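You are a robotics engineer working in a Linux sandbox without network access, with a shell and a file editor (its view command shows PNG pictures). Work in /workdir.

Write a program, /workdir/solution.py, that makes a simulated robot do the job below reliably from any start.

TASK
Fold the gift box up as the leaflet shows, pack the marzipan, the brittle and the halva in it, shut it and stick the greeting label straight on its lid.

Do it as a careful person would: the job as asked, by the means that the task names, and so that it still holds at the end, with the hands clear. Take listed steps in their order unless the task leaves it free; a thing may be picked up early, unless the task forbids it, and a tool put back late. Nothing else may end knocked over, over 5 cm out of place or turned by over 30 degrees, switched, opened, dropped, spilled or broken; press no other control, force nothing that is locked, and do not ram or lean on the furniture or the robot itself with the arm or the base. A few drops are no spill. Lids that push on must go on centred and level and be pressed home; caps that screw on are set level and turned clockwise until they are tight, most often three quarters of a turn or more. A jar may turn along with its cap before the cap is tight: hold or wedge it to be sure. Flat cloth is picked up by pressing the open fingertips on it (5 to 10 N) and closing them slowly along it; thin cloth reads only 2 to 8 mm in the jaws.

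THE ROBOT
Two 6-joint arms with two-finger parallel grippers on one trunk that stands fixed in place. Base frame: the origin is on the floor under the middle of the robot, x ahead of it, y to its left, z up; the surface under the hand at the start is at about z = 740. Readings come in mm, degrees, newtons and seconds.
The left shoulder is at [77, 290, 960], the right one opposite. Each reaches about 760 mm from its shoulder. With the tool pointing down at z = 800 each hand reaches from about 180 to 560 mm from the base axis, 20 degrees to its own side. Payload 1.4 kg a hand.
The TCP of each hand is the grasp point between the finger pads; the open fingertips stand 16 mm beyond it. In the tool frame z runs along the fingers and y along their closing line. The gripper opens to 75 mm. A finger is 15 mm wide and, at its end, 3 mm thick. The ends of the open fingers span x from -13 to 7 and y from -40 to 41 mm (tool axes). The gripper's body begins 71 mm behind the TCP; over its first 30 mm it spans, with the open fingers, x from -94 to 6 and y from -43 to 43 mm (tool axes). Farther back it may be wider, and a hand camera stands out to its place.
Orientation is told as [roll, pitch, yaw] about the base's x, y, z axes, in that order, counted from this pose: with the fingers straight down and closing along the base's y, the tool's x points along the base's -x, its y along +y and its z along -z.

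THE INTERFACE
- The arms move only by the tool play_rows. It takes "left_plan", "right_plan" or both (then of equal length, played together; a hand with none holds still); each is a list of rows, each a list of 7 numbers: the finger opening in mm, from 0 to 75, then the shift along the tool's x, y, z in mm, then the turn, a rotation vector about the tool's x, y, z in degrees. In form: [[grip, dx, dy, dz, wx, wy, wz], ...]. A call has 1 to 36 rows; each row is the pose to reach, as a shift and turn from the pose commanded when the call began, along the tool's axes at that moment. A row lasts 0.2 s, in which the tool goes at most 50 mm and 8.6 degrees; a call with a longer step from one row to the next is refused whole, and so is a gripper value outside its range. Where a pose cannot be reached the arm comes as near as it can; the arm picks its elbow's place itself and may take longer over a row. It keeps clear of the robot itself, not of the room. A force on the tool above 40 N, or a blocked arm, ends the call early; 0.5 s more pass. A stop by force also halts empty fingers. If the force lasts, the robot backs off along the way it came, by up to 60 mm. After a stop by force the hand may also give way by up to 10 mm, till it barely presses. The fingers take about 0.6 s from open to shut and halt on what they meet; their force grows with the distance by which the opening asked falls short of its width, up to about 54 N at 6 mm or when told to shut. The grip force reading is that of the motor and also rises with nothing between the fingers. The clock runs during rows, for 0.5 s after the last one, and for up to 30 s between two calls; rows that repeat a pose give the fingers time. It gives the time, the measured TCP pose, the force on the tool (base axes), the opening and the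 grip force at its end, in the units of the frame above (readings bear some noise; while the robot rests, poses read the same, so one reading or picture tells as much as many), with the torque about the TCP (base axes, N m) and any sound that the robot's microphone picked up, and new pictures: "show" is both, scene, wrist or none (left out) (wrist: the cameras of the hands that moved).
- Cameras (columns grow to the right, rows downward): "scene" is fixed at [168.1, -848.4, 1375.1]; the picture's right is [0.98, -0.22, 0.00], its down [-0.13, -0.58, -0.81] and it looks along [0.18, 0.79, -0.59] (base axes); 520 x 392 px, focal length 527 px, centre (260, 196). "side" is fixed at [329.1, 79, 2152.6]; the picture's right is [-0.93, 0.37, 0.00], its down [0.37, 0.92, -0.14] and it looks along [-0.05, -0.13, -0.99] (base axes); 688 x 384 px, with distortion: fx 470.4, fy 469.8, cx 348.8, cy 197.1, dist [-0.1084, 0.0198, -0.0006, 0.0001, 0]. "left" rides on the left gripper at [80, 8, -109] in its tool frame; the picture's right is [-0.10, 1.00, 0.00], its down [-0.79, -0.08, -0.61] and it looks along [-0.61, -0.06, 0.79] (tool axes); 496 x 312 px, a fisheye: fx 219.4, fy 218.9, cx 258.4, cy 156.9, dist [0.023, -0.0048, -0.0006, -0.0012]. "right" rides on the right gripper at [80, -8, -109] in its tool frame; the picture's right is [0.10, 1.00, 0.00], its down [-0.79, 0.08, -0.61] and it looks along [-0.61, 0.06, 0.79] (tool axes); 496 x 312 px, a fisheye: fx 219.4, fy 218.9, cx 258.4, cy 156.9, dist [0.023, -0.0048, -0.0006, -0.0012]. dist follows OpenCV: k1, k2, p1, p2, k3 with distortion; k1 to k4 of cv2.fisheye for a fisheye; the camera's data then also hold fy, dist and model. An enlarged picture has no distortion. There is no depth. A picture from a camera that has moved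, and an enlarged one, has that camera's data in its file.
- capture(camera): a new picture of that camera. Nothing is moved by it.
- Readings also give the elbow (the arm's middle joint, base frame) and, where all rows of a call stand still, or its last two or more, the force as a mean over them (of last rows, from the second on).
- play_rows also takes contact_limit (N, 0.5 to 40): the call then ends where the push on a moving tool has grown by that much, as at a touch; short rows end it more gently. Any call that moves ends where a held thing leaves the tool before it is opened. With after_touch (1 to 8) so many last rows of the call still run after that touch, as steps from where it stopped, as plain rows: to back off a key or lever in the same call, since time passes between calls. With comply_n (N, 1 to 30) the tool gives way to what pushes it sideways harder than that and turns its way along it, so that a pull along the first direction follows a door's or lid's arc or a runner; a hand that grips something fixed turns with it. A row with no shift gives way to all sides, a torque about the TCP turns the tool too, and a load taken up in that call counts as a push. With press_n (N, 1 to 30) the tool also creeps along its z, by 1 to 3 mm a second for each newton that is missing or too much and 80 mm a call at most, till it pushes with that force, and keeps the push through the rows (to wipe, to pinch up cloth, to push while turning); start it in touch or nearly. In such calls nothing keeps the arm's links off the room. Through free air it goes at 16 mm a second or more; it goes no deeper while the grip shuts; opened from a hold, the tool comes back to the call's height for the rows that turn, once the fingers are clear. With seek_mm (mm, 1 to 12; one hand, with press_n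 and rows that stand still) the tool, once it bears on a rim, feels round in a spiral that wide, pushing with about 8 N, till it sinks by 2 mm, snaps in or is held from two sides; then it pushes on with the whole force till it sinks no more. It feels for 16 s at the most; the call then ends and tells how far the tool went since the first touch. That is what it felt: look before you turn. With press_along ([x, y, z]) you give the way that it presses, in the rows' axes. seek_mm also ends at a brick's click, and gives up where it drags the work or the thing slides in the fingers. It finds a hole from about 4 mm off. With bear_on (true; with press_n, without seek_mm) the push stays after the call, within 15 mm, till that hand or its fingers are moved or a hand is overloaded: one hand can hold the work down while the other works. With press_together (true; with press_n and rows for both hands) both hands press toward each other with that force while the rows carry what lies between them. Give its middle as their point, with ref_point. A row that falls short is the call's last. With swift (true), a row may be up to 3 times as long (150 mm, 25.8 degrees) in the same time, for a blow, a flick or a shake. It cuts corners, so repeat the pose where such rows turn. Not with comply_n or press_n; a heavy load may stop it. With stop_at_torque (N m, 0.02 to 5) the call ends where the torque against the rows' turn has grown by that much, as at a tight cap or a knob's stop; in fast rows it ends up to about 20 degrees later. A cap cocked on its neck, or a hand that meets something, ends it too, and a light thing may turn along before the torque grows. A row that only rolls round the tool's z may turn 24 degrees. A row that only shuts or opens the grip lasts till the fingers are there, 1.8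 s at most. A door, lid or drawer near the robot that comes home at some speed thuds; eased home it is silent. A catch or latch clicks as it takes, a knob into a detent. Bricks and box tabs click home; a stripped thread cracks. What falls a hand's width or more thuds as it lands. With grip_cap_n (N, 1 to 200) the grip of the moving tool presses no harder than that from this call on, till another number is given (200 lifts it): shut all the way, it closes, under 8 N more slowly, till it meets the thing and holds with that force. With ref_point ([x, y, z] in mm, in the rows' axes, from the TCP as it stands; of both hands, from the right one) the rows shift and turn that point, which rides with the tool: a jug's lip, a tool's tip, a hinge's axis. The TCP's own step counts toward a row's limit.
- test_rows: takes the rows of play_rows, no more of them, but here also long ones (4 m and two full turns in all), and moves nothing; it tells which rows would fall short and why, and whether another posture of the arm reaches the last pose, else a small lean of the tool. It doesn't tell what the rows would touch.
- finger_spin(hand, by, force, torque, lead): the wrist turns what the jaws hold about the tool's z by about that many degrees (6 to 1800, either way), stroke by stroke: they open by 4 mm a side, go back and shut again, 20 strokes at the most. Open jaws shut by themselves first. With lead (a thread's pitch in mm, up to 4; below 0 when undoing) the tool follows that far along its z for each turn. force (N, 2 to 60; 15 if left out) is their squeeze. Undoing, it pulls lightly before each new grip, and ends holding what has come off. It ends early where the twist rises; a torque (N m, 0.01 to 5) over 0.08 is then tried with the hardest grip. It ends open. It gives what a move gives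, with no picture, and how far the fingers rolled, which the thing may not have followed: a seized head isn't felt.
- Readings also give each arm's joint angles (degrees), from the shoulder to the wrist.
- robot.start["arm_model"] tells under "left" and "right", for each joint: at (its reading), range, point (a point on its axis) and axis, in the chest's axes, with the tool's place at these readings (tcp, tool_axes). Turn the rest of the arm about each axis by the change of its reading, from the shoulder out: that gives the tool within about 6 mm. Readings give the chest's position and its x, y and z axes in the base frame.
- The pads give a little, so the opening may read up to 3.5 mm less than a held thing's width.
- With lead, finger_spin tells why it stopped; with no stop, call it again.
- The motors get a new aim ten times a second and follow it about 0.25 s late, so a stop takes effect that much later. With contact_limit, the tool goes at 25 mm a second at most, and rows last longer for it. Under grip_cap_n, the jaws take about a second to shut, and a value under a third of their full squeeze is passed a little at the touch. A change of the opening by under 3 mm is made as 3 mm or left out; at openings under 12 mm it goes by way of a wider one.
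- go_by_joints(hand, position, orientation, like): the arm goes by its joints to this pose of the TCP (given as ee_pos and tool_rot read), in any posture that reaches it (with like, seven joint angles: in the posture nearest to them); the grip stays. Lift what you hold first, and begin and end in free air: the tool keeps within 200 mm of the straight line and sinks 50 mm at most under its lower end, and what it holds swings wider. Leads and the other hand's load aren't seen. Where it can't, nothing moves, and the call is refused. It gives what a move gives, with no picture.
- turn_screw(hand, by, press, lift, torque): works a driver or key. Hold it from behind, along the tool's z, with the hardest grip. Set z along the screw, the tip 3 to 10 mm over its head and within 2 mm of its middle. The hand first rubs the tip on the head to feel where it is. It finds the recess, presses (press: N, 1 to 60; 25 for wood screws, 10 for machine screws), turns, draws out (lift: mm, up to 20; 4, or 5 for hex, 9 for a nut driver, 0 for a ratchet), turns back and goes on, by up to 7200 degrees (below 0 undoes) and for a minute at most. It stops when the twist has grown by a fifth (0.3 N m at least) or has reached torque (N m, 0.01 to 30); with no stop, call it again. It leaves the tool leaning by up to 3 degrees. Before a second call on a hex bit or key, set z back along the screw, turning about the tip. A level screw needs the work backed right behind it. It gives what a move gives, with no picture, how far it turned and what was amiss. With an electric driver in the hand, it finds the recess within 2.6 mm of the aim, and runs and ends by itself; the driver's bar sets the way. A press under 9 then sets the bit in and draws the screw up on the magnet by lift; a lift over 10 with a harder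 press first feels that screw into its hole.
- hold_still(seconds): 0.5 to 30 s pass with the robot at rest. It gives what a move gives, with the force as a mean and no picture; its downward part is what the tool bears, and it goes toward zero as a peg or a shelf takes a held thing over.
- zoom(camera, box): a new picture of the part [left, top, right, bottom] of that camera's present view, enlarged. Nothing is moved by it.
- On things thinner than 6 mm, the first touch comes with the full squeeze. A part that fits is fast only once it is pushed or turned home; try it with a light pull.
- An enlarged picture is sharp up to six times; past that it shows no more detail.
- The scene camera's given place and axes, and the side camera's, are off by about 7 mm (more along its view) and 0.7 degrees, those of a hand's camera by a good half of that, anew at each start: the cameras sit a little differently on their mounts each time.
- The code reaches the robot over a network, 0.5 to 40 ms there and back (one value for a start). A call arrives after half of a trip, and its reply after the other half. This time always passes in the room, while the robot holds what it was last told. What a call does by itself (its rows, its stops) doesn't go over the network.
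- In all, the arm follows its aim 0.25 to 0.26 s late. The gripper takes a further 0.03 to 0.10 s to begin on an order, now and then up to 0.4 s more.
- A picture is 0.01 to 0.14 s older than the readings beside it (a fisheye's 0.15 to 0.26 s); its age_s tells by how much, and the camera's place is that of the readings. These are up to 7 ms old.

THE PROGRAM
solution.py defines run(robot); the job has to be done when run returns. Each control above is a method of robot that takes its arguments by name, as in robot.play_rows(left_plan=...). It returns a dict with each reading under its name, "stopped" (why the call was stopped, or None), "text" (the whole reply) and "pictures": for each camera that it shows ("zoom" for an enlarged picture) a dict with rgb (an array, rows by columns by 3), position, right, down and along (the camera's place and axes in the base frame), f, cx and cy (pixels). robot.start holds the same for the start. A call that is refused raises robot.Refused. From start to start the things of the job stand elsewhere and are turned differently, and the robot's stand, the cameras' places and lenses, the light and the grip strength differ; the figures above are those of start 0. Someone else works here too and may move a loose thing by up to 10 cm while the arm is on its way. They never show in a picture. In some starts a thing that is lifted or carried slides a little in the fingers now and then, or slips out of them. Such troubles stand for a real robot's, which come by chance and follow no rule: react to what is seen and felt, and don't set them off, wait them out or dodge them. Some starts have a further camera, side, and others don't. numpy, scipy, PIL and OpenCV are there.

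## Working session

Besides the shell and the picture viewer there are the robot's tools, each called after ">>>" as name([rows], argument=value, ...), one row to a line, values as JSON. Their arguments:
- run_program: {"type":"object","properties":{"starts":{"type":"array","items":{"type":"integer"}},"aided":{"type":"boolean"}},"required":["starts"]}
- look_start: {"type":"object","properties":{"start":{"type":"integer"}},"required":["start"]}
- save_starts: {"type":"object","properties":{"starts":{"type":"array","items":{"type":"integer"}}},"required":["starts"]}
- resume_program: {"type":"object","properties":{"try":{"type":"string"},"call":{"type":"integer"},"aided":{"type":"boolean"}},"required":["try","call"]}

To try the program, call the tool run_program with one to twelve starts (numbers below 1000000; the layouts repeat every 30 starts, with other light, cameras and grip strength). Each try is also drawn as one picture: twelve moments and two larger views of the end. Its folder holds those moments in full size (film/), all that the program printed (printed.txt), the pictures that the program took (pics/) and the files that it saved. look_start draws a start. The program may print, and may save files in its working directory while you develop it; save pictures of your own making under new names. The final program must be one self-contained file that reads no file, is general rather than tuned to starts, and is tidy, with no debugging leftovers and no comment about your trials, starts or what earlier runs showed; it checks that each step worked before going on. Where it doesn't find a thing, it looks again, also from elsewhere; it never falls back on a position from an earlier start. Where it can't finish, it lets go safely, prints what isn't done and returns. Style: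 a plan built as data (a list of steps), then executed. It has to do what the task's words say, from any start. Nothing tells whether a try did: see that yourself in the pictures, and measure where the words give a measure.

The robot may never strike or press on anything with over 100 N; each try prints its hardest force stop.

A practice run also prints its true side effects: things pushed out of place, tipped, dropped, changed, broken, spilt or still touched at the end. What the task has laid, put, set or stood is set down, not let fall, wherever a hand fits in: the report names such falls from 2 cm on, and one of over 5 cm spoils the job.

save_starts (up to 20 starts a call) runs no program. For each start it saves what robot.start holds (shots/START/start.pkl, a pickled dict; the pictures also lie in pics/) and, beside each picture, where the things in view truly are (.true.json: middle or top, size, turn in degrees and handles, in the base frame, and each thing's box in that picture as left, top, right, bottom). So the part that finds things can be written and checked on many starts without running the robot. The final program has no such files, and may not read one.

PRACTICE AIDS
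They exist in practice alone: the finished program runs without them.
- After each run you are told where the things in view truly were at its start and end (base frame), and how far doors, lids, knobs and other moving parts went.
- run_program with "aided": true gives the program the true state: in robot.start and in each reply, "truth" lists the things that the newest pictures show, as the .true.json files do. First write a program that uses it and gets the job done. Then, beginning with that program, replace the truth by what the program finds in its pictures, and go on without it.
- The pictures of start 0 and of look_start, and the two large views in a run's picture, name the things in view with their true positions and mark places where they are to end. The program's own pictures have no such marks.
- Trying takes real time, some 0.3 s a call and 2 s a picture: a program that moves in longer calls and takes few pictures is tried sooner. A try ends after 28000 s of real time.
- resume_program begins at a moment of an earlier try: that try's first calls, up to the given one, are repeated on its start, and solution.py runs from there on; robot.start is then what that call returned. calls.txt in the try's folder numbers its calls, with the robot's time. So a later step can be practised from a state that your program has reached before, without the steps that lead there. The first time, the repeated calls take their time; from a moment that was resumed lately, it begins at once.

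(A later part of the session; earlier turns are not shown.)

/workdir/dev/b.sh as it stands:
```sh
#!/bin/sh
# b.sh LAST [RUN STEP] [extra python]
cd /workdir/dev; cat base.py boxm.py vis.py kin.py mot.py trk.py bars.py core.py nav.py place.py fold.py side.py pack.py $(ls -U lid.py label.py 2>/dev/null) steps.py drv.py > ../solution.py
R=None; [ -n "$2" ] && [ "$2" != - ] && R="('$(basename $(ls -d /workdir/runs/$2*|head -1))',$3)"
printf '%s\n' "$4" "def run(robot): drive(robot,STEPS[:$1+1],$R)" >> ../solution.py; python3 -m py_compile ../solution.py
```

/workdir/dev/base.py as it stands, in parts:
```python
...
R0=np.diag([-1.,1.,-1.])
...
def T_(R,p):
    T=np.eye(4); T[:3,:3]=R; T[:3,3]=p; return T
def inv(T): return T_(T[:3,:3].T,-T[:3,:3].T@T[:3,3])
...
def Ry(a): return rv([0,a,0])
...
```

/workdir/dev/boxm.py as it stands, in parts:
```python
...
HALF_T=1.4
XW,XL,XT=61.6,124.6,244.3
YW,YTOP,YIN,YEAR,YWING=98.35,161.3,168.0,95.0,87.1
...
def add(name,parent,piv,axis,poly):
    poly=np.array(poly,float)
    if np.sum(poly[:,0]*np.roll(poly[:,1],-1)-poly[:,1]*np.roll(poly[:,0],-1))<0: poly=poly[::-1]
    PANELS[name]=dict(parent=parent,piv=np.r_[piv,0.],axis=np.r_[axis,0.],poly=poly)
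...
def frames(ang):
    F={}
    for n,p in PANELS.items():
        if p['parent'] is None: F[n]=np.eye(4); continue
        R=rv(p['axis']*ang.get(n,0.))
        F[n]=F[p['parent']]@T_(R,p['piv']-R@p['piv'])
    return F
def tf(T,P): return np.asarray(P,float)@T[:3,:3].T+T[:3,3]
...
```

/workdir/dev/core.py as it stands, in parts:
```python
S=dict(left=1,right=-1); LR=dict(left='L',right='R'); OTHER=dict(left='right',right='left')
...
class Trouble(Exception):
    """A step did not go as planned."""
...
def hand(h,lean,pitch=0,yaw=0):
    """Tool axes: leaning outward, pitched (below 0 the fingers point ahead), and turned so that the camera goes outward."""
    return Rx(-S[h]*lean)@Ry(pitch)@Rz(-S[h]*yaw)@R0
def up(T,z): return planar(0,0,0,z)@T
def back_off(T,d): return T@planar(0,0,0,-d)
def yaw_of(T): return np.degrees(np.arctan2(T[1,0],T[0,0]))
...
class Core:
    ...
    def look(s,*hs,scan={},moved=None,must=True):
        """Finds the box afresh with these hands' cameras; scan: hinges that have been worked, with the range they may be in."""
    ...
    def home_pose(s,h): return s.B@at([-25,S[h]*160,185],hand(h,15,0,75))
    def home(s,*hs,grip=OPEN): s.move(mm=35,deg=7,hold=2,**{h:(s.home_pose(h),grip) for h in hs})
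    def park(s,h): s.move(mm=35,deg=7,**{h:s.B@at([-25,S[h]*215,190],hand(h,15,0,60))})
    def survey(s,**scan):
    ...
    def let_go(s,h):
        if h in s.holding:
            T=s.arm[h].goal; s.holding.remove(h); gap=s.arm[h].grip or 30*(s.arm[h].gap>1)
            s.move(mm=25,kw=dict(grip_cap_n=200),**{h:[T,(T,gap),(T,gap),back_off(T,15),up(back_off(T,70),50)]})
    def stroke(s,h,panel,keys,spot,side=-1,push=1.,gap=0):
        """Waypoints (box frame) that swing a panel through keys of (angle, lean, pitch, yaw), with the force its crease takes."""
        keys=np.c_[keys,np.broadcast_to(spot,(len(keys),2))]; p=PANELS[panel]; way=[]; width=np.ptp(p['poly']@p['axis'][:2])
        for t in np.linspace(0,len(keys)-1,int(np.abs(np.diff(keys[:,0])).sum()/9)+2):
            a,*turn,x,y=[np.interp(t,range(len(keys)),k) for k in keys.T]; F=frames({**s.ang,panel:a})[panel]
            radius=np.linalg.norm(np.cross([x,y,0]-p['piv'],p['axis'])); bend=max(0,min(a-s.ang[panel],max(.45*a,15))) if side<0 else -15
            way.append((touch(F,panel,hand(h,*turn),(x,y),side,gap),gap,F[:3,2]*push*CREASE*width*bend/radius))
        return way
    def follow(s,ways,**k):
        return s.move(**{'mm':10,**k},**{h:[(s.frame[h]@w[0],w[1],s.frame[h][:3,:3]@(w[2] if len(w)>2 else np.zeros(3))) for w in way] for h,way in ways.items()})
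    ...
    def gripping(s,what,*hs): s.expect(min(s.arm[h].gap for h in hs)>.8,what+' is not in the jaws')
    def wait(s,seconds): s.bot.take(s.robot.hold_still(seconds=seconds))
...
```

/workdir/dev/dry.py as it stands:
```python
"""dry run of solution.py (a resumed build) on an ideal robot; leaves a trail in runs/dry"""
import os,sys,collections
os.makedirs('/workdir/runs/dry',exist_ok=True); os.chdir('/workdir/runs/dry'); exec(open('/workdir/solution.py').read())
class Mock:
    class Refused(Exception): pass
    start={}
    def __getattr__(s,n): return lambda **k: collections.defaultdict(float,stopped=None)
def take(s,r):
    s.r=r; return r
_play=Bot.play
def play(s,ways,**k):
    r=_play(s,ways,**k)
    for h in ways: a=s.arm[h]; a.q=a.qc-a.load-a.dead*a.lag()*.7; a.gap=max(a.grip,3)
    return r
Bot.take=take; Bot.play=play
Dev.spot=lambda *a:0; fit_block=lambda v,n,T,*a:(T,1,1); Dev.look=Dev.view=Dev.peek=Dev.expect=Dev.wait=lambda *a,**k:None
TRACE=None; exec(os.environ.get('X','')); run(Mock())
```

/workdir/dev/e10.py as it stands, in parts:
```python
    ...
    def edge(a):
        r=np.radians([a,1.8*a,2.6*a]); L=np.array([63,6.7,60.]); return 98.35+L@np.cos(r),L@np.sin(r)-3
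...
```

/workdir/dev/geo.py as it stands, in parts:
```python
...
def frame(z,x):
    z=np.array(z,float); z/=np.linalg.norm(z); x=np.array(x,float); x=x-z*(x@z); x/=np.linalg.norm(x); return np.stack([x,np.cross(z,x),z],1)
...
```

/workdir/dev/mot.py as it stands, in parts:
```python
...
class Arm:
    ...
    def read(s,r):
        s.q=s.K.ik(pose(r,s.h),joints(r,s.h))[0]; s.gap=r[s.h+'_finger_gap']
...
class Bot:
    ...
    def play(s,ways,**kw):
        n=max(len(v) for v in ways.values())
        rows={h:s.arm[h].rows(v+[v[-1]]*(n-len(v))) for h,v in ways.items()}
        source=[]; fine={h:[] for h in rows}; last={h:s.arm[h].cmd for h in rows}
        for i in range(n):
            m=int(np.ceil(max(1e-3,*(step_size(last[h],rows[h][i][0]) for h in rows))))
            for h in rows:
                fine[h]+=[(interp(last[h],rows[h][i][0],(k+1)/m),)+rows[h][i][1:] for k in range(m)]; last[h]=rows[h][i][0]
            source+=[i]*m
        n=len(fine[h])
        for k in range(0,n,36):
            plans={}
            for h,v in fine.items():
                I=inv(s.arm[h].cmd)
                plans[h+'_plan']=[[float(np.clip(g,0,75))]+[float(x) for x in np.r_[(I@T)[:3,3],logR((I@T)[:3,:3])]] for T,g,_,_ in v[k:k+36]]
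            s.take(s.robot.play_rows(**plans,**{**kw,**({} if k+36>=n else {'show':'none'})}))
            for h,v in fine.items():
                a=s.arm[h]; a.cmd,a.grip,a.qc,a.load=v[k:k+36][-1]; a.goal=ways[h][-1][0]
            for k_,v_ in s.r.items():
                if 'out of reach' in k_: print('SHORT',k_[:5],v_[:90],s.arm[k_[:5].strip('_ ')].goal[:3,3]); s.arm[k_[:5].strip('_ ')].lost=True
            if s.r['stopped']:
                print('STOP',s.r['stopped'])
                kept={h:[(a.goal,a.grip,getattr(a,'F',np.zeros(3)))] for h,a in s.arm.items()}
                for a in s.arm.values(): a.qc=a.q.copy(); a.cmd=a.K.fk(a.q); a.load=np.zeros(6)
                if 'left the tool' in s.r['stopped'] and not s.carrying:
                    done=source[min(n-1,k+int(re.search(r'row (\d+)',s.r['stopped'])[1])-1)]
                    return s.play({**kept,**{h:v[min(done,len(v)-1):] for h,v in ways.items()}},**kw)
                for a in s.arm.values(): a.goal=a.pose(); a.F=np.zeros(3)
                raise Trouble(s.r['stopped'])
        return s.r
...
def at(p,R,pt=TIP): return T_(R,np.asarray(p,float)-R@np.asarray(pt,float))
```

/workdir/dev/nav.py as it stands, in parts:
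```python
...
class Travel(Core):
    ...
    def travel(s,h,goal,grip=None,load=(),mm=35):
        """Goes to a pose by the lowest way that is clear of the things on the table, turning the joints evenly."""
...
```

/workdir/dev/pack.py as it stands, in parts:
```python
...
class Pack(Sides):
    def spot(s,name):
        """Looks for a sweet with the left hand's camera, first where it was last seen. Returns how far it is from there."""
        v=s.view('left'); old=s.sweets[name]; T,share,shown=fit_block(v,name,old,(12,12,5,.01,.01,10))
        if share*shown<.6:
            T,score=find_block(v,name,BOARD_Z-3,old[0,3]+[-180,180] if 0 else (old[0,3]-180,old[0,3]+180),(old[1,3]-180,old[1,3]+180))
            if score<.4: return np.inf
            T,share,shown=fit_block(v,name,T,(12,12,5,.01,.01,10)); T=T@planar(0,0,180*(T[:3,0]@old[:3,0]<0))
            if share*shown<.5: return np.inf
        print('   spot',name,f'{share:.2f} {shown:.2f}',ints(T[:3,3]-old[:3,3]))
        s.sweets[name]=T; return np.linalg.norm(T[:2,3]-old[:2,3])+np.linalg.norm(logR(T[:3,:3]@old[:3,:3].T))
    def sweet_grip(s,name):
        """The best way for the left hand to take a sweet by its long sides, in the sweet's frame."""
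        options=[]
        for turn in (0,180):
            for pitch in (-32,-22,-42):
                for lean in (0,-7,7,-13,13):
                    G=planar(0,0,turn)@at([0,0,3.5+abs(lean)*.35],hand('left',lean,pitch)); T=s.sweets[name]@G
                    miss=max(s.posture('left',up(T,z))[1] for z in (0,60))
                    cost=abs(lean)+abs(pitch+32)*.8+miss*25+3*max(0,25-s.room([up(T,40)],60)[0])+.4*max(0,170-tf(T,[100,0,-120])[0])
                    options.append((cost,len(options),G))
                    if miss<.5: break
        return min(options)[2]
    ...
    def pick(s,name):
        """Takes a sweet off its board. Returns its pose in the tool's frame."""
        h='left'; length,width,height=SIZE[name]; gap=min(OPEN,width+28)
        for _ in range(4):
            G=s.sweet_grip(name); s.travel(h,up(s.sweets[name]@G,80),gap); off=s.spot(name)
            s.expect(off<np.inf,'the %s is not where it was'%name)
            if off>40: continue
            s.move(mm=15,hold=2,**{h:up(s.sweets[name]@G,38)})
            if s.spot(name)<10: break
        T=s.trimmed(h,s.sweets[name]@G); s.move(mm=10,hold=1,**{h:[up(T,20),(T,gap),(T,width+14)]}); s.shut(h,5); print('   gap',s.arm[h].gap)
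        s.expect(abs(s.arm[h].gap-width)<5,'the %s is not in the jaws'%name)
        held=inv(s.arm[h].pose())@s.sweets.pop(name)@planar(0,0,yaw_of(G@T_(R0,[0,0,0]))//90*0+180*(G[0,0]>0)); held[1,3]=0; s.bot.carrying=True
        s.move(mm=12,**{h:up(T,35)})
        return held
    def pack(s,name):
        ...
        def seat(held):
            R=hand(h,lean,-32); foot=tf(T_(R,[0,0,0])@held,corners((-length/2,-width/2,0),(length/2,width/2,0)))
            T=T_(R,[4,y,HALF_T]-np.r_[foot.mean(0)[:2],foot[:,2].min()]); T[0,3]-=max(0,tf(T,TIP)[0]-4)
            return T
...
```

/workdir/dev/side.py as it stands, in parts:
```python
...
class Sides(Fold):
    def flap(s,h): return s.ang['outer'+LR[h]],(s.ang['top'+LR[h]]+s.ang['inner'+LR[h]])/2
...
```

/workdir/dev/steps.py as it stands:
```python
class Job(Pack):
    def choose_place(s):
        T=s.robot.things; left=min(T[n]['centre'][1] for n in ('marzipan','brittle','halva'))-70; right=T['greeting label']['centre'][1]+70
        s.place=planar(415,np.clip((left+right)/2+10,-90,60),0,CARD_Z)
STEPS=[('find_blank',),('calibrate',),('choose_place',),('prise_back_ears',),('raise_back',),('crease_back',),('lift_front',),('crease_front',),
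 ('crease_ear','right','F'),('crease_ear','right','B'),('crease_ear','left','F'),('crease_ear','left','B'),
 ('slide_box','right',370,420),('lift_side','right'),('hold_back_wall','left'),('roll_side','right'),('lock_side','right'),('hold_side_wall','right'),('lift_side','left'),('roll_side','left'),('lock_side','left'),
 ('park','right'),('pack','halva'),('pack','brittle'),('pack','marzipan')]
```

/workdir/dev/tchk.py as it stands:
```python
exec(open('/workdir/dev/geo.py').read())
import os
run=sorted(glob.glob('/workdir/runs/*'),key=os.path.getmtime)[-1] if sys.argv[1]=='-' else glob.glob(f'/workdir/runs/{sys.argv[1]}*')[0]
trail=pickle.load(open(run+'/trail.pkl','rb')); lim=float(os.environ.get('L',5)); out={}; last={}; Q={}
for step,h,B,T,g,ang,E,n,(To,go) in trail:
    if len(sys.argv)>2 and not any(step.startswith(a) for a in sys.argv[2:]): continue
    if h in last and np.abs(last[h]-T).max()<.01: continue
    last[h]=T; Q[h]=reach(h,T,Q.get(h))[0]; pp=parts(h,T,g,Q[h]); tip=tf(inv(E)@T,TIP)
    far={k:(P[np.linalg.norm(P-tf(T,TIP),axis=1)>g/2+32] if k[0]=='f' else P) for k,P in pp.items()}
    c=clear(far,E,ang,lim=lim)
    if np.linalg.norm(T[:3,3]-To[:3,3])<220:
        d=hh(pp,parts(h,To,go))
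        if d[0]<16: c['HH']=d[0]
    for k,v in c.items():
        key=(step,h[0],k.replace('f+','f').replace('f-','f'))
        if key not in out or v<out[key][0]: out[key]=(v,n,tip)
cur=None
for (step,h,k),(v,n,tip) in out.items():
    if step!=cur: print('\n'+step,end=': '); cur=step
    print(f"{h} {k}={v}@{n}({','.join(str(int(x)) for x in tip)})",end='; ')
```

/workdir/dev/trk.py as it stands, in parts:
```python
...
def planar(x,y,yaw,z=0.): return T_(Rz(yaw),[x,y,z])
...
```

```bash
cd /workdir; python3 - <<'E'
s=open('/workdir/dev/pack.py').read()
s=s.replace("at([0,0,3.5+abs(lean)*.35]","at([-4,0,3.5+abs(lean)*.35]").replace("[4,y,HALF_T]","[5,y,HALF_T]").replace("@planar(0,0,yaw_of(G@T_(R0,[0,0,0]))//90*0+180*(G[0,0]>0))","").replace("old[0,3]+[-180,180] if 0 else ","")
open('/workdir/dev/pack.py','w').write(s)
s=open('/workdir/dev/steps.py').read()
s=s.replace("class Job(Pack)","class Job(Lid)").replace("('pack','marzipan')]","('pack','marzipan'),\n ('hold_tuck','left'),('crease_wing','right'),('hold_tuck','right'),('crease_wing','left'),('fold_tuck','right'),('shut_lid','right')]")
open('/workdir/dev/steps.py','w').write(s)
E
cat > dev/lid.py <<'E'
WING_KEYS=[(0,45,0,0),(45,48,-6,0),(95,48,-26,0),(160,42,-52,0)]
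class Lid(Pack):
    def tuck_grip(s,h,depth=38,**ang):
        """The tool's pose (box frame) with the tuck flap between the pads, the tips this deep below its edge."""
        return frames({**s.ang,**ang})['tuck']@at([300.6-depth,S[h]*50,0],Ry(90)@hand(h,15,0,90))
    def hold_tuck(s,h):
        """Takes the upright lid by its tuck flap."""
        s.let_go(OTHER[h]); s.travel(OTHER[h],s.home_pose(OTHER[h]),0); s.travel(h,s.frame[h]@s.tuck_grip(h,-30),44); s.look(h,scan=dict(lid=(-3,25)))
        s.follow({h:[(s.tuck_grip(h,-12),44),(s.tuck_grip(h),44),(s.tuck_grip(h),0)]},hold=2,kw=dict(grip_cap_n=30)); s.gripping('the tuck flap',h)
        s.ang['lid']=0; s.follow({h:[(s.tuck_grip(h),0,[0,0,-3])]}); s.holding.add(h)
    def crease_wing(s,h):
        """Swings a wing of the lid far in, so that it stays square to the lid."""
        wing='wing'+LR[h]; spot=(XL+78,S[h]*(YWING+40)); way=s.stroke(h,wing,[(s.ang[wing]-20,45,0,0)]+WING_KEYS[1:],spot)
        s.travel(h,s.frame[h]@at((30,S[h]*190,140),hand(h,45,-8)),0); s.look(h,must=False)
        s.follow({h:[(at((82,S[h]*170,143),hand(h,45,0)),0)]+way}); s.wait(7)
        leave=s.stroke(h,wing,[WING_KEYS[3],WING_KEYS[2],(62,*WING_KEYS[2][1:])],spot)
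        s.follow({h:[w[:2] for w in leave]+[(back_off(leave[-1][0],70),0)]},mm=18)
        s.ang[wing]=85; s.look(h,scan={wing:(0,110)},must=False)
    def fold_tuck(s,h):
        s.travel(OTHER[h],s.home_pose(OTHER[h]),0)
        s.follow({h:[(s.tuck_grip(h,tuck=a),0) for a in range(0,86,12)]},hold=1); s.wait(4)
        s.follow({h:[(s.tuck_grip(h,tuck=a),0) for a in (70,55,42)]}); s.ang['tuck']=42; s.holding=set()
        s.follow({h:[(s.tuck_grip(h),36)]*3+[(s.tuck_grip(h,-25),36)]},mm=15,kw=dict(grip_cap_n=200)); s.wait(1); s.look(h,scan=dict(tuck=(0,80),lid=(-3,30)),must=False)
    def shut_lid(s,h): pass
E
dev/b.sh 29 080 24 "WATCH=('lid','tuck','wingL','wingR'); WCAM=('left','right'); WPEEK=dict(cam='scene',size=190,at=(20,0,130))"; python3 dev/dry.py | cut -c1-100 | grep -v '^2'; L=8 python3 dev/tchk.py dry
```

```text
unreachable left [ 436.3   58.2 1030.7] [ -0.5 -15.4 -87.9] [ 32.5  36.4  43.9  84.5  77.3 -53.6] 2.
unreachable left [ 436.3   58.2 1021.7] [ -0.5 -15.4 -87.9] [ 32.5  37.4  44.3  84.5  77.3 -53.8] 1.
unreachable left [ 436.    67.6 1018.4] [ -0.6 -15.4 -87.9] [ 31.5  36.6  46.3  84.5  77.1 -55. ] 1.
unreachable left [ 434.3   79.4 1074.8] [  4.7 -18.7 -88. ] [ 30.3  29.7  44.9  84.5  77.2 -54.4] 2.
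unreachable right [ 438.5  -54.8 1028.8] [ -2.9 -17.2  90.4] [ 32.8  37.2  43.1  84.5  77.4 -55.3] 1
unreachable right [ 438.4  -48.8 1021.9] [  0.2 -15.4  92.5] [ 33.4  38.3  42.8  84.5  76.9 -57.3] 2

25hold_tuck: l f/tuck=-2@436(62,50,200); 
26crease_wing: r f/wingR=0@438(38,-119,141); 
28crease_wing: l f/wingL=0@446(38,119,141); 
29fold_tuck: r f/tuck=-1@449(60,-50,200); 
```

```bash
cd /workdir; python3 - <<'E'
s=open('/workdir/dev/lid.py').read()
a=s.index("    def tuck_grip"); b=s.index("    def crease_wing")
s=s[:a]+'''    def tuck_grip(s,h,out=50,depth=38,**ang):
        """The tool's pose (box frame) with the tuck flap between the pads, the tips this deep below its edge."""
        return frames({**s.ang,**ang})['tuck']@at([300.6-depth,S[h]*out,0],Ry(90)@hand(h,15,0,90))
    def leave_tuck(s,h):
        if h in s.holding:
            s.holding.remove(h); s.follow({h:[(s.tuck_grip(h),44)]*3+[(s.tuck_grip(h,160,25),44)]},mm=20,kw=dict(grip_cap_n=200))
    def hold_tuck(s,h):
        """Takes the upright lid by its tuck flap."""
        s.leave_tuck(OTHER[h]); s.travel(OTHER[h],s.home_pose(OTHER[h]),0); s.travel(h,s.frame[h]@s.tuck_grip(h,150,25),44); s.look(h,scan=dict(lid=(-3,25)))
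        s.follow({h:[(s.tuck_grip(h),44),(s.tuck_grip(h),0)]},mm=15,hold=2,kw=dict(grip_cap_n=30)); s.gripping('the tuck flap',h)
        s.ang['lid']=0; s.follow({h:[(s.tuck_grip(h),0,[0,0,-3])]}); s.holding.add(h)
'''+s[b:]
s=s.replace("""s.ang['tuck']=42; s.holding=set()
        s.follow({h:[(s.tuck_grip(h),36)]*3+[(s.tuck_grip(h,-25),36)]},mm=15,kw=dict(grip_cap_n=200)); s.wait(1)""","""s.ang['tuck']=42
        s.leave_tuck(h); s.wait(1)""")
open('/workdir/dev/lid.py','w').write(s)
E
dev/b.sh 29 080 24 "WATCH=('lid','tuck','wingL','wingR'); WCAM=('left','right'); WPEEK=dict(cam='scene',size=190,at=(20,0,130))"; python3 dev/dry.py | cut -c1-100 | grep -v '^2'; L=8 python3 dev/tchk.py dry
```

```text
25hold_tuck: l f/tuck=-2@436(62,50,200); 
26crease_wing: r f/wingR=0@438(38,-119,141); 
28crease_wing: l f/wingL=0@446(38,119,141); 
29fold_tuck: r f/tuck=-1@449(60,-50,200); 
```

>>> resume_program(try="080_start7", call=433, aided=true)

```text
start 7: the program ran to its end; ended at 752 s after 50 calls; force stops 0; side effects: none; picture: runs/081_start7/film.png
truly, at the start (base frame, mm): gift box middle [317.0, -31.0, 741.0], turned -97.0 degrees; marzipan middle [570.0, 432.0, 757.0], turned 165.0 degrees; gift box inside top [321.0, -31.0, 743.0], turned -97.0 degrees; brittle middle [555.0, 351.0, 756.0], turned 169.0 degrees; halva middle [539.0, 271.0, 757.0], turned 173.0 degrees; greeting label middle [469.0, -362.0, 815.0], turned -106.0 degrees; gift box front wall middle [225.0, -19.0, 741.0], turned to 0.0 degrees (shut 90.0, open 0.0); gift box right front ear middle [211.0, -140.0, 741.0], turned to -0.0 degrees (shut 90.0, open 0.0); gift box right outer wall middle [301.0, -160.0, 741.0], turned to 0.0 degrees (shut 90.0, open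 0.0); gift box right wall top middle [296.0, -194.0, 741.0], turned to 0.0 degrees (shut 90.0, open 0.0); gift box back wall middle [410.0, -43.0, 741.0], turned to -0.0 degrees (shut 90.0, open 0.0); gift box right back ear middle [393.0, -164.0, 741.0], turned to 0.0 degrees (shut 90.0, open 0.0); gift box left front ear middle [242.0, 102.0, 741.0], turned to -0.0 degrees (shut 90.0, open 0.0); gift box right inner wall middle [292.0, -228.0, 741.0], turned to 0.0 degrees (shut 90.0, open 0.0); gift box left outer wall middle [334.0, 98.0, 741.0], turned to 0.0 degrees (shut 90.0, open 0.0); gift box left wall top middle [339.0, 133.0, 741.0], turned to 0.0 degrees (shut 90.0, open 0.0)
truly, at the end (base frame, mm): gift box middle [377.0, 10.0, 741.0], turned -86.0 degrees; marzipan middle [373.0, 14.0, 752.0], turned -177.0 degrees; gift box inside top [381.0, 11.0, 743.0], turned -86.0 degrees; brittle middle [377.0, -40.0, 751.0], turned -178.0 degrees; halva middle [365.0, 64.0, 752.0], turned -177.0 degrees; greeting label middle [469.0, -362.0, 815.0], turned -106.0 degrees; gift box right lid wing middle [419.0, -71.0, 865.0], turned to 97.9 degrees (shut 90.0, open 0.0); gift box left lid wing middle [407.0, 95.0, 865.0], turned to 101.2 degrees (shut 90.0, open 0.0); gift box left wall top middle [370.0, 105.0, 804.0], turned to 93.2 degrees (shut 90.0, open 0.0); gift box tuck flap middle [417.0, 13.0, 946.0], turned to 35.9 degrees (shut 90.0, open 0.0); gift box right wall top middle [384.0, -85.0, 805.0], turned to 84.4 degrees (shut 90.0, open 0.0); gift box left outer wall middle [370.0, 109.0, 773.0], turned to 89.6 degrees (shut 90.0, open 0.0); gift box left inner wall middle [371.0, 101.0, 773.0], turned to 86.1 degrees (shut 90.0, open 0.0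); gift box lid middle [436.0, 14.0, 864.0], turned to 1.3 degrees (shut 90.0, open 0.0); gift box right outer wall middle [384.0, -88.0, 773.0], turned to 89.6 degrees (shut 90.0, open 0.0); gift box right inner wall middle [384.0, -81.0, 774.0], turned to 94.9 degrees (shut 90.0, open 0.0)
truly, parts that move: gift box front wall turns from 90 (shut) to 0 (open) degrees: 0 at the start, 0 to 89.5 on the way, 89.5 at the end; gift box right front ear turns from 90 (shut) to 0 (open) degrees: -0 at the start, -0 to 89.5 on the way, 89.5 at the end; gift box right outer wall turns from 90 (shut) to 0 (open) degrees: 0 at the start, 0 to 89.6 on the way, 89.6 at the end; gift box right wall top turns from 90 (shut) to 0 (open) degrees: 0 at the start, 0 to 84.6 on the way, 84.4 at the end; gift box back wall turns from 90 (shut) to 0 (open) degrees: -0 at the start, -0 to 90.3 on the way, 90.3 at the end; gift box right back ear turns from 90 (shut) to 0 (open) degrees: 0 at the start, 0 to 0 on the way, 0 at the end; gift box left front ear turns from 90 (shut) to 0 (open) degrees: -0 at the start, -0 to 89.5 on the way, 89.5 at the end; gift box right inner wall turns from 90 (shut) to 0 (open) degrees: 0 at the start, 0 to 94.9 on the way, 94.9 at the end
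  look#0 l 311 0.69 d7,-8,-0 innerR=88(95) topL=88(93) innerL=91(86)
25 hold_tuck left @ 438 365,8,3,0 FRONT=90 OUTERL=88 EARFL=90 EARBL=90 EARFR=90 EARBR=90 back=90 innerL=86 innerR=95 outerR=90 topL=93 topR=85
  look#1 r 421 0.75 d7,-7,-1 innerR=88(95) topL=87(93) innerL=91(86)
   held 364,7,3  lid=0 tuck=2 wingL=-0 wingR=165 e2,0,0 e1,-2,-1
  look#2 r 389 0.77 d5,-3,-1 topL=86(93) innerR=88(95) innerL=91(86)
26 crease_wing right @ 449 364,7,3,0 FRONT=90 OUTERL=85 EARFL=90 EARBL=90 EARFR=90 EARBR=90 back=90 innerL=86 innerR=95 outerR=90 topL=93 topR=84 wingR=98
  look#3 r 402 0.74 d8,-3,-2 topL=85(93) innerR=88(95)
27 hold_tuck right @ 455 364,8,2,0 FRONT=91 EARFL=90 EARBL=89 OUTERR=90 EARFR=90 EARBR=91 back=90 innerL=86 innerR=95 outerL=90 topL=93 topR=84 wingR=98
  look#4 l 561 0.84 d8,-4,-1 topL=84(93) innerR=88(95)
   held 362,4,3  lid=-1 tuck=1 wingL=171 wingR=98 e3,-1,4 e-1,-5,-2
  look#5 l 475 0.88 d5,0,-0 topL=84(93)
28 crease_wing left @ 466 362,4,3,0 FRONT=91 EARFL=90 OUTERR=86 INNERR=88 EARFR=90 EARBR=90 back=90 earBL=90 innerL=86 outerL=90 topL=93 topR=84 wingL=101 wingR=98
   held 376,11,5  lid=6 tuck=75 wingL=101 wingR=98 e0,1,-1 e-3,1,-4
   held 377,10,4  lid=1 tuck=36 wingL=101 wingR=98 e-0,0,-1 e-1,1,0
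  look#6 r 343 0.61 d4,-10,0 topL=84(93) tuck=64(36) innerR=88(95)
29 fold_tuck right @ 483 377,10,4,0 FRONT=91 BACK=89 EARFR=90 EARBR=90 earBL=90 earFL=90 innerL=86 innerR=95 outerL=90 outerR=90 topL=93 topR=84 tuck=36 wingL=101 wingR=98
```

```bash
cd /workdir; python3 - <<'E'
s=open('/workdir/dev/lid.py').read()
a=s.index("    def shut_lid")
s=s[:a]+'''    def shut_lid(s,h):
        """Pinches the tuck flap toward the lid, swings the lid down till the flap is inside the front wall, and presses it home."""
        def pinch(lid,tuck,r,pitch,spare=0):
            F=frames(dict(back=90,lid=lid,tuck=tuck)); front=tf(F['tuck'],[XT+r,S[h]*10,-HALF_T]); R=hand(h,0,pitch,90)
            gap=(tf(inv(F['lid']),front)[2]+HALF_T)/(-S[h]*R[:,1]@-F['lid'][:3,2]*-1)*-1 if 0 else (tf(inv(F['lid']),front)[2]+HALF_T)/abs(R[:,1]@F['lid'][:3,2])+spare
            return at(front,R,[1,np.sign(-R[0,1])*gap/2,15]),gap
        def press(lid,pitch,gap,force=0):
            R=hand(h,0,pitch,90)
            return at(tf(frames(dict(back=90,lid=lid))['lid'],[XT-32,S[h]*10,-HALF_T]),R,[1,np.sign(R[0,1])*gap/2,15]),gap,[0,0,-force]
        first=pinch(0,s.ang['tuck']-22,36,-10,14); s.travel(h,s.frame[h]@up(first[0],20),first[1]); s.look(h,must=False)
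        s.follow({h:[first]+[pinch(*k) for k in ((0,60,36,-6,6),(3,90,34,-2,2),(6,118,32,0))]},mm=8,hold=1); s.wait(3)
        s.follow({h:[pinch(*k) for k in ((18,118,32,-7),(32,118,32,-15),(46,118,32,-23),(60,118,31,-30),(72,118,30,-36))]},mm=8,hold=1); s.wait(.5)
        s.follow({h:[press(72,-20,44),press(73,-5,54),press(82,0,54),press(90,0,54),press(90,0,54,8)]},mm=6,hold=3); s.wait(6)
        s.follow({h:[press(90,0,54),(up(press(90,0,54)[0],90),54)]},mm=10); s.wait(3)
'''
s=s.replace("(tf(inv(F['lid']),front)[2]+HALF_T)/(-S[h]*R[:,1]@-F['lid'][:3,2]*-1)*-1 if 0 else ","")
open('/workdir/dev/lid.py','w').write(s)
E
dev/b.sh 30 081 29 "FIX=dict(tuck=36,wingL=100,wingR=98); TSTEP='30'; TRACE=(1,'lid','tuck','wingL','wingR'); WATCH=('lid','tuck','wingL','wingR'); WCAM=('left','right'); WPEEK=dict(cam='scene',size=150,at=(0,0,100))"; python3 dev/dry.py | cut -c1-100 | grep -v '^2'; L=8 python3 dev/tchk.py dry
```

```text
unreachable right [430.7  -2.8 999.8] [-10.1  -0.2  92.8] [ 45.2  46.4  35.8  84.5  97.1 -49.3] 1.81
unreachable right [430.7  -2.8 993.2] [-10.1  -0.2  92.8] [ 45.2  47.2  35.9  84.5  97.  -49.1] 1.53
30 shut_lid right @ 488 377,10,4,0 FRONT=91 BACK=89 TUCK=36 OUTERL=88 TOPL=84 INNERL=91 EARFL=90 EAR

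30shut_lid: r HH=1@486(-46,-10,85); r f/tuck=-1@484(38,-10,170); r rail/tuck=6@485(6,-10,148); 
```

>>> resume_program(try="081_start7", call=483, aided=true)

```text
start 7: the program ran to its end; ended at 794 s after 90 calls; force stops 0; side effects: eid box flap is still touched; picture: runs/082_start7/film.png
truly, at the start (base frame, mm): gift box middle [317.0, -31.0, 741.0], turned -97.0 degrees; marzipan middle [570.0, 432.0, 757.0], turned 165.0 degrees; gift box inside top [321.0, -31.0, 743.0], turned -97.0 degrees; brittle middle [555.0, 351.0, 756.0], turned 169.0 degrees; halva middle [539.0, 271.0, 757.0], turned 173.0 degrees; greeting label middle [469.0, -362.0, 815.0], turned -106.0 degrees; gift box front wall middle [225.0, -19.0, 741.0], turned to 0.0 degrees (shut 90.0, open 0.0); gift box right front ear middle [211.0, -140.0, 741.0], turned to -0.0 degrees (shut 90.0, open 0.0); gift box right outer wall middle [301.0, -160.0, 741.0], turned to 0.0 degrees (shut 90.0, open 0.0); gift box right wall top middle [296.0, -194.0, 741.0], turned to 0.0 degrees (shut 90.0, open 0.0); gift box back wall middle [410.0, -43.0, 741.0], turned to -0.0 degrees (shut 90.0, open 0.0); gift box right back ear middle [393.0, -164.0, 741.0], turned to 0.0 degrees (shut 90.0, open 0.0); gift box left front ear middle [242.0, 102.0, 741.0], turned to -0.0 degrees (shut 90.0, open 0.0); gift box right inner wall middle [292.0, -228.0, 741.0], turned to 0.0 degrees (shut 90.0, open 0.0); gift box left outer wall middle [334.0, 98.0, 741.0], turned to 0.0 degrees (shut 90.0, open 0.0); gift box left wall top middle [339.0, 133.0, 741.0], turned to 0.0 degrees (shut 90.0, open 0.0)
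truly, at the end (base frame, mm): gift box middle [378.0, 11.0, 741.0], turned -86.0 degrees; marzipan middle [373.0, 15.0, 752.0], turned -177.0 degrees; gift box inside top [382.0, 12.0, 743.0], turned -86.0 degrees; brittle middle [378.0, -39.0, 751.0], turned -178.0 degrees; halva middle [365.0, 65.0, 752.0], turned -177.0 degrees; greeting label middle [469.0, -362.0, 815.0], turned -106.0 degrees; gift box tuck flap middle [375.0, 11.0, 925.0], turned to 61.2 degrees (shut 90.0, open 0.0); gift box lid middle [420.0, 14.0, 862.0], turned to 16.0 degrees (shut 90.0, open 0.0); gift box right lid wing middle [404.0, -71.0, 856.0], turned to 97.8 degrees (shut 90.0, open 0.0); gift box left lid wing middle [392.0, 95.0, 856.0], turned to 101.1 degrees (shut 90.0, open 0.0); gift box left wall top middle [371.0, 106.0, 804.0], turned to 93.2 degrees (shut 90.0, open 0.0); gift box right wall top middle [384.0, -84.0, 805.0], turned to 84.4 degrees (shut 90.0, open 0.0); gift box back wall middle [438.0, 16.0, 773.0], turned to 91.1 degrees (shut 90.0, open 0.0); gift box left outer wall middle [370.0, 110.0, 773.0], turned to 89.6 degrees (shut 90.0, open 0.0); gift box left inner wall middle [371.0, 102.0, 773.0], turned to 86.1 degrees (shut 90.0, open 0.0); gift box front wall middle [316.0, 7.0, 773.0], turned to 89.6 degrees (shut 90.0, open 0.0)
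truly, parts that move: gift box front wall turns from 90 (shut) to 0 (open) degrees: 0 at the start, 0 to 89.6 on the way, 89.6 at the end; gift box right front ear turns from 90 (shut) to 0 (open) degrees: -0 at the start, -0 to -0 on the way, -0 at the end; gift box right outer wall turns from 90 (shut) to 0 (open) degrees: 0 at the start, 0 to 89.6 on the way, 89.6 at the end; gift box right wall top turns from 90 (shut) to 0 (open) degrees: 0 at the start, 0 to 84.6 on the way, 84.4 at the end; gift box back wall turns from 90 (shut) to 0 (open) degrees: -0 at the start, -0 to 91.2 on the way, 91.1 at the end; gift box right back ear turns from 90 (shut) to 0 (open) degrees: 0 at the start, 0 to 0 on the way, 0 at the end; gift box left front ear turns from 90 (shut) to 0 (open) degrees: -0 at the start, -0 to -0 on the way, -0 at the end; gift box right inner wall turns from 90 (shut) to 0 (open) degrees: 0 at the start, 0 to 94.9 on the way, 94.9 at the end
 wingR=98 37,-10,190 e-3,-0,8
    3 377,10,4,0  lid=12 tuck=90 wingL=101 wingR=98 31,-10,178 e-6,-0,14
   held 377,10,4  lid=12 tuck=91 wingL=101 wingR=98 e1,-1,-1 e-6,-1,13
SHORT right row 1 (row 1: the arm would meet the other arm; short by 7.0 mm and 2.0 degrees) [395.1  -0.5 913. ]
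    0 377,10,4,0  lid=16 tuck=105 wingL=101 wingR=98 26,-12,168 e9,-2,12
SHORT right row 1 (row 1: the arm would meet the other arm; short by 7.0 mm and 2.0 degrees) [373.   -1.6 897. ]
    1 377,10,4,0  lid=16 tuck=105 wingL=101 wingR=98 26,-12,168 e29,-2,27
SHORT right row 1 (row 1: the arm would meet the other arm; short by 7.0 mm and 2.0 degrees) [355.8  -2.3 876.5]
    2 377,10,4,0  lid=17 tuck=105 wingL=101 wingR=98 26,-12,167 e45,-2,46
SHORT right row 1 (row 1: the arm would meet the other arm; short by 6.0 mm and 2.0 degrees) [344.4  -2.6 853.6]
    3 377,10,4,0  lid=17 tuck=105 wingL=101 wingR=98 26,-12,167 e55,-2,68
SHORT right row 1 (row 1: the arm would meet the other arm; short by 7.0 mm and 2.0 degrees) [339.3  -2.6 832.7]
    4 377,10,4,0  lid=17 tuck=105 wingL=101 wingR=98 26,-12,167 e59,-2,88
   held 377,10,4  lid=17 tuck=105 wingL=101 wingR=98 e1,-1,-0 e57,0,89
SHORT right row 1 (row 1: joint 4 at its end (1 is at the shoulder); short by 7.0 mm and 1.0 degrees) [335.   -2.9 837.9]
    0 377,10,4,0  lid=10 tuck=87 wingL=101 wingR=98 38,-11,180 e80,-1,97
SHORT right row 1 (row 1: joint 4 at its end (1 is at the shoulder); short by 11.0 mm and 3.0 degrees) [332.   -3.2 842.4]
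    1 377,10,4,0  lid=12 tuck=84 wingL=101 wingR=98 38,-11,179 e86,-1,93
SHORT right row 2 (row 2: joint 4 at its end (1 is at the shoulder); short by 11.0 mm and 4.0 degrees) [330.3  -3.1 831.4]
    2 377,10,4,0  lid=14 tuck=82 wingL=101 wingR=98 37,-11,179 e89,-1,104
    3 377,10,4,0  lid=25 tuck=102 wingL=101 wingR=98 19,-12,156 e72,-2,93
    4 377,10,4,0  lid=31 tuck=103 wingL=101 wingR=98 10,-12,148 e64,-2,84
   held 377,10,4  lid=31 tuck=103 wingL=101 wingR=98 e1,-2,0 e61,0,86
    0 377,10,4,0  lid=24 tuck=93 wingL=101 wingR=98 19,-12,162 e73,-2,98
SHORT right row 3 (row 3: joint 4 at its end (1 is at the shoulder); short by 10.0 mm and 0.0 degrees) [327.4  -4.8 909.1]
    1 378,11,4,0  lid=16 tuck=61 wingL=101 wingR=98 32,-5,188 e85,5,35
   held 378,11,4  lid=16 tuck=61 wingL=101 wingR=98 e3,-3,2 e84,10,37
30 shut_lid right @ 573 378,11,4,0 EARFL=90 EARBL=89 OUTERR=88 INNERR=87 EARFR=90 EARBR=90 back=91 front=90 innerL=86 lid=16 outerL=90 topL=93 topR=84 tuck=61 wingL=101 wingR=98
```

```bash
cd /workdir; python3 - <<'E'
s=open('/workdir/dev/lid.py').read()
s=s.replace("return at(front,R,[1,np.sign(-R[0,1])*gap/2,15]),gap\n","return at(front,R,[1,np.sign(-R[0,1])*gap/2,15]),gap,[0,0,-3*(tuck>50)]\n")
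s=s.replace("        first=pinch(0,","        s.park(OTHER[h]); first=pinch(0,").replace("s.frame[h]@up(first[0],20)","s.frame[h]@planar(0,S[h]*40,0,8)@first[0]").replace("S[h]*10,","S[h]*15,")
open('/workdir/dev/lid.py','w').write(s)
s=open('/workdir/dev/core.py').read()
s=s.replace("[-25,S[h]*215,190]","[-25,S[h]*235,190]")
open('/workdir/dev/core.py','w').write(s)
s=open('/workdir/dev/mot.py').read()
s=s.replace("s.arm[k_[:5].strip('_ ')].lost=True","s.arm[k_[:5].strip('_ ')].lost=True; raise Trouble('the arm falls short')")
open('/workdir/dev/mot.py','w').write(s)
E
dev/b.sh 30 081 29 "FIX=dict(tuck=36,wingL=100,wingR=98); TSTEP='30'; TRACE=(1,'lid','tuck'); WATCH=('lid','tuck','wingL','wingR'); WCAM=('left','right'); WPEEK=dict(cam='scene',size=150,at=(0,0,100))"; python3 dev/dry.py | cut -c1-100 | grep -v '^2'; L=8 python3 dev/tchk.py dry
```

```text
30 shut_lid right @ 489 377,10,4,0 FRONT=91 BACK=89 TUCK=36 OUTERL=88 TOPL=84 INNERL=91 EARFL=90 EAR

30shut_lid: r f/tuck=-1@485(38,-15,170); r rail/tuck=6@486(6,-15,148); 
```

>>> resume_program(try="081_start7", call=483, aided=true)

```text
start 7: the program ran to its end; ended at 802 s after 91 calls; force stops 0; side effects: none; picture: runs/083_start7/film.png
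truly, at the start (base frame, mm): gift box middle [317.0, -31.0, 741.0], turned -97.0 degrees; marzipan middle [570.0, 432.0, 757.0], turned 165.0 degrees; gift box inside top [321.0, -31.0, 743.0], turned -97.0 degrees; brittle middle [555.0, 351.0, 756.0], turned 169.0 degrees; halva middle [539.0, 271.0, 757.0], turned 173.0 degrees; greeting label middle [469.0, -362.0, 815.0], turned -106.0 degrees; gift box front wall middle [225.0, -19.0, 741.0], turned to 0.0 degrees (shut 90.0, open 0.0); gift box right front ear middle [211.0, -140.0, 741.0], turned to -0.0 degrees (shut 90.0, open 0.0); gift box right outer wall middle [301.0, -160.0, 741.0], turned to 0.0 degrees (shut 90.0, open 0.0); gift box right wall top middle [296.0, -194.0, 741.0], turned to 0.0 degrees (shut 90.0, open 0.0); gift box back wall middle [410.0, -43.0, 741.0], turned to -0.0 degrees (shut 90.0, open 0.0); gift box right back ear middle [393.0, -164.0, 741.0], turned to 0.0 degrees (shut 90.0, open 0.0); gift box left front ear middle [242.0, 102.0, 741.0], turned to -0.0 degrees (shut 90.0, open 0.0); gift box right inner wall middle [292.0, -228.0, 741.0], turned to 0.0 degrees (shut 90.0, open 0.0); gift box left outer wall middle [334.0, 98.0, 741.0], turned to 0.0 degrees (shut 90.0, open 0.0); gift box left wall top middle [339.0, 133.0, 741.0], turned to 0.0 degrees (shut 90.0, open 0.0)
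truly, at the end (base frame, mm): gift box middle [391.0, 10.0, 741.0], turned -84.0 degrees; marzipan middle [386.0, 14.0, 752.0], turned -175.0 degrees; brittle middle [393.0, -41.0, 751.0], turned -176.0 degrees; halva middle [377.0, 61.0, 752.0], turned -176.0 degrees; greeting label middle [469.0, -362.0, 815.0], turned -106.0 degrees; gift box tuck flap middle [327.0, 3.0, 868.0], turned to 49.5 degrees (shut 90.0, open 0.0); gift box lid middle [403.0, 12.0, 839.0], turned to 53.1 degrees (shut 90.0, open 0.0); gift box right lid wing middle [398.0, -73.0, 821.0], turned to 97.7 degrees (shut 90.0, open 0.0); gift box front wall middle [331.0, 4.0, 773.0], turned to 91.0 degrees (shut 90.0, open 0.0); gift box left lid wing middle [379.0, 92.0, 821.0], turned to 101.1 degrees (shut 90.0, open 0.0); gift box right wall top middle [402.0, -84.0, 805.0], turned to 84.3 degrees (shut 90.0, open 0.0); gift box left wall top middle [381.0, 105.0, 804.0], turned to 93.2 degrees (shut 90.0, open 0.0); gift box right inner wall middle [402.0, -80.0, 774.0], turned to 95.0 degrees (shut 90.0, open 0.0); gift box right outer wall middle [402.0, -87.0, 773.0], turned to 89.6 degrees (shut 90.0, open 0.0); gift box left outer wall middle [380.0, 108.0, 773.0], turned to 89.6 degrees (shut 90.0, open 0.0); gift box back wall middle [452.0, 17.0, 773.0], turned to 91.2 degrees (shut 90.0, open 0.0)
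truly, parts that move: gift box front wall turns from 90 (shut) to 0 (open) degrees: 0 at the start, 0 to 91.3 on the way, 91 at the end; gift box right front ear turns from 90 (shut) to 0 (open) degrees: -0 at the start, -0 to 89.6 on the way, 89.6 at the end; gift box right outer wall turns from 90 (shut) to 0 (open) degrees: 0 at the start, 0 to 89.6 on the way, 89.6 at the end; gift box right wall top turns from 90 (shut) to 0 (open) degrees: 0 at the start, 0 to 84.4 on the way, 84.3 at the end; gift box back wall turns from 90 (shut) to 0 (open) degrees: -0 at the start, -0 to 91.2 on the way, 91.2 at the end; gift box right back ear turns from 90 (shut) to 0 (open) degrees: 0 at the start, 0 to 0 on the way, 0 at the end; gift box left front ear turns from 90 (shut) to 0 (open) degrees: -0 at the start, -0 to -0 on the way, -0 at the end; gift box right inner wall turns from 90 (shut) to 0 (open) degrees: 0 at the start, 0 to 95 on the way, 95 at the end
  look#0 r 442 0.78 d-0,-4,-0 topL=84(93) innerR=88(95)
    0 377,10,4,0  lid=1 tuck=36 64,-17,218 e-2,-2,-1
    1 377,10,4,0  lid=6 tuck=47 51,-14,200 e1,1,-3
    2 377,10,4,0  lid=11 tuck=72 36,-13,184 e-4,2,2
    3 377,10,4,0  lid=12 tuck=102 30,-13,169 e-7,2,5
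   held 377,10,4  lid=12 tuck=103 wingL=101 wingR=98 e-2,0,-0 e-7,2,4
    0 377,10,4,0  lid=20 tuck=113 13,-14,154 e-4,1,-1
    1 377,10,4,0  lid=38 tuck=106 -14,-13,138 e-10,2,-2
    2 380,9,5,0  lid=57 tuck=94 -34,-15,111 e-15,-0,-10
    3 383,9,6,0  lid=72 tuck=79 -44,-18,86 e-14,-3,-14
    4 386,9,7,0  lid=80 tuck=77 -45,-19,71 e-11,-4,-9
   held 386,9,7  lid=80 tuck=77 wingL=102 wingR=98 e-3,1,-0 e-11,-5,-9
    0 392,11,7,0  lid=72 tuck=66 -39,-16,85 e3,-1,2
    1 392,11,7,0  lid=72 tuck=62 -42,-15,90 e7,0,3
    2 392,11,7,0  lid=79 tuck=62 -46,-15,79 e6,0,4
    3 392,11,7,0  lid=80 tuck=62 -45,-14,77 e8,1,14
    4 392,11,7,0  lid=80 tuck=62 -46,-14,75 e7,1,12
   held 392,11,7  lid=87 tuck=47 wingL=124 wingR=98 e-4,1,-1 e6,1,2
    0 392,11,7,0  lid=87 tuck=46 -47,-14,67 e6,1,4
    1 391,10,6,0  lid=53 tuck=50 -54,-15,149 e-1,0,-5
   held 391,10,6  lid=53 tuck=50 wingL=101 wingR=98 e-4,1,-1 e-3,-1,-4
30 shut_lid right @ 574 391,10,6,0 EARFL=90 EARBL=89 EARFR=90 EARBR=90 back=91 front=91 innerL=86 innerR=95 lid=53 outerL=90 outerR=90 topL=93 topR=84 tuck=50 wingL=101 wingR=98
```

```bash
cd /workdir; python3 - <<'E'
s=open('/workdir/dev/lid.py').read()
s=s.replace("gap,[0,0,-3*(tuck>50)]","gap,3*(tuck>50)*R[:,2]")
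s=s.replace("((0,60,36,-6,6),(3,90,34,-2,2),(6,118,32,0))]},mm=8,hold=1); s.wait(3)","((0,60,42,-6,6),(3,90,44,-2,2),(6,126,44,0))]},mm=8,hold=1); s.wait(6)")
s=s.replace("((18,118,32,-7),(32,118,32,-15),(46,118,32,-23),(60,118,31,-30),(72,118,30,-36))","((18,126,44,-4),(32,126,44,-10),(46,126,44,-18),(60,126,44,-26),(70,126,42,-32))")
s=s.replace("[XT-32,S[h]*15","[XT-40,S[h]*15").replace("press(72,-20,44),press(73,-5,54),press(82,0,54),press(90,0,54),press(90,0,54,8)","press(72,-28,38,2),press(73,-14,50,2),press(74,0,62,2),press(82,0,62,2),press(90,0,62,2),press(90,0,62,9)").replace("press(90,0,54)","press(90,0,62)").replace(",90),54)",",90),62)")
open('/workdir/dev/lid.py','w').write(s)
E
dev/b.sh 30 081 29 "FIX=dict(tuck=36,wingL=100,wingR=98); TSTEP='30'; TRACE=(1,'lid','tuck'); WATCH=('lid','tuck','wingL','wingR'); WCAM=('left','right'); WPEEK=dict(cam='scene',size=150,at=(0,0,100))"; python3 dev/dry.py | cut -c1-100 | grep -v '^2'; L=8 python3 dev/tchk.py dry
```

```text
30 shut_lid right @ 489 377,10,4,0 FRONT=91 BACK=89 TUCK=36 OUTERL=88 TOPL=84 INNERL=91 EARFL=90 EAR

30shut_lid: r f/tuck=-1@485(34,-15,159); r rail/tuck=0@486(8,-15,134); 
```

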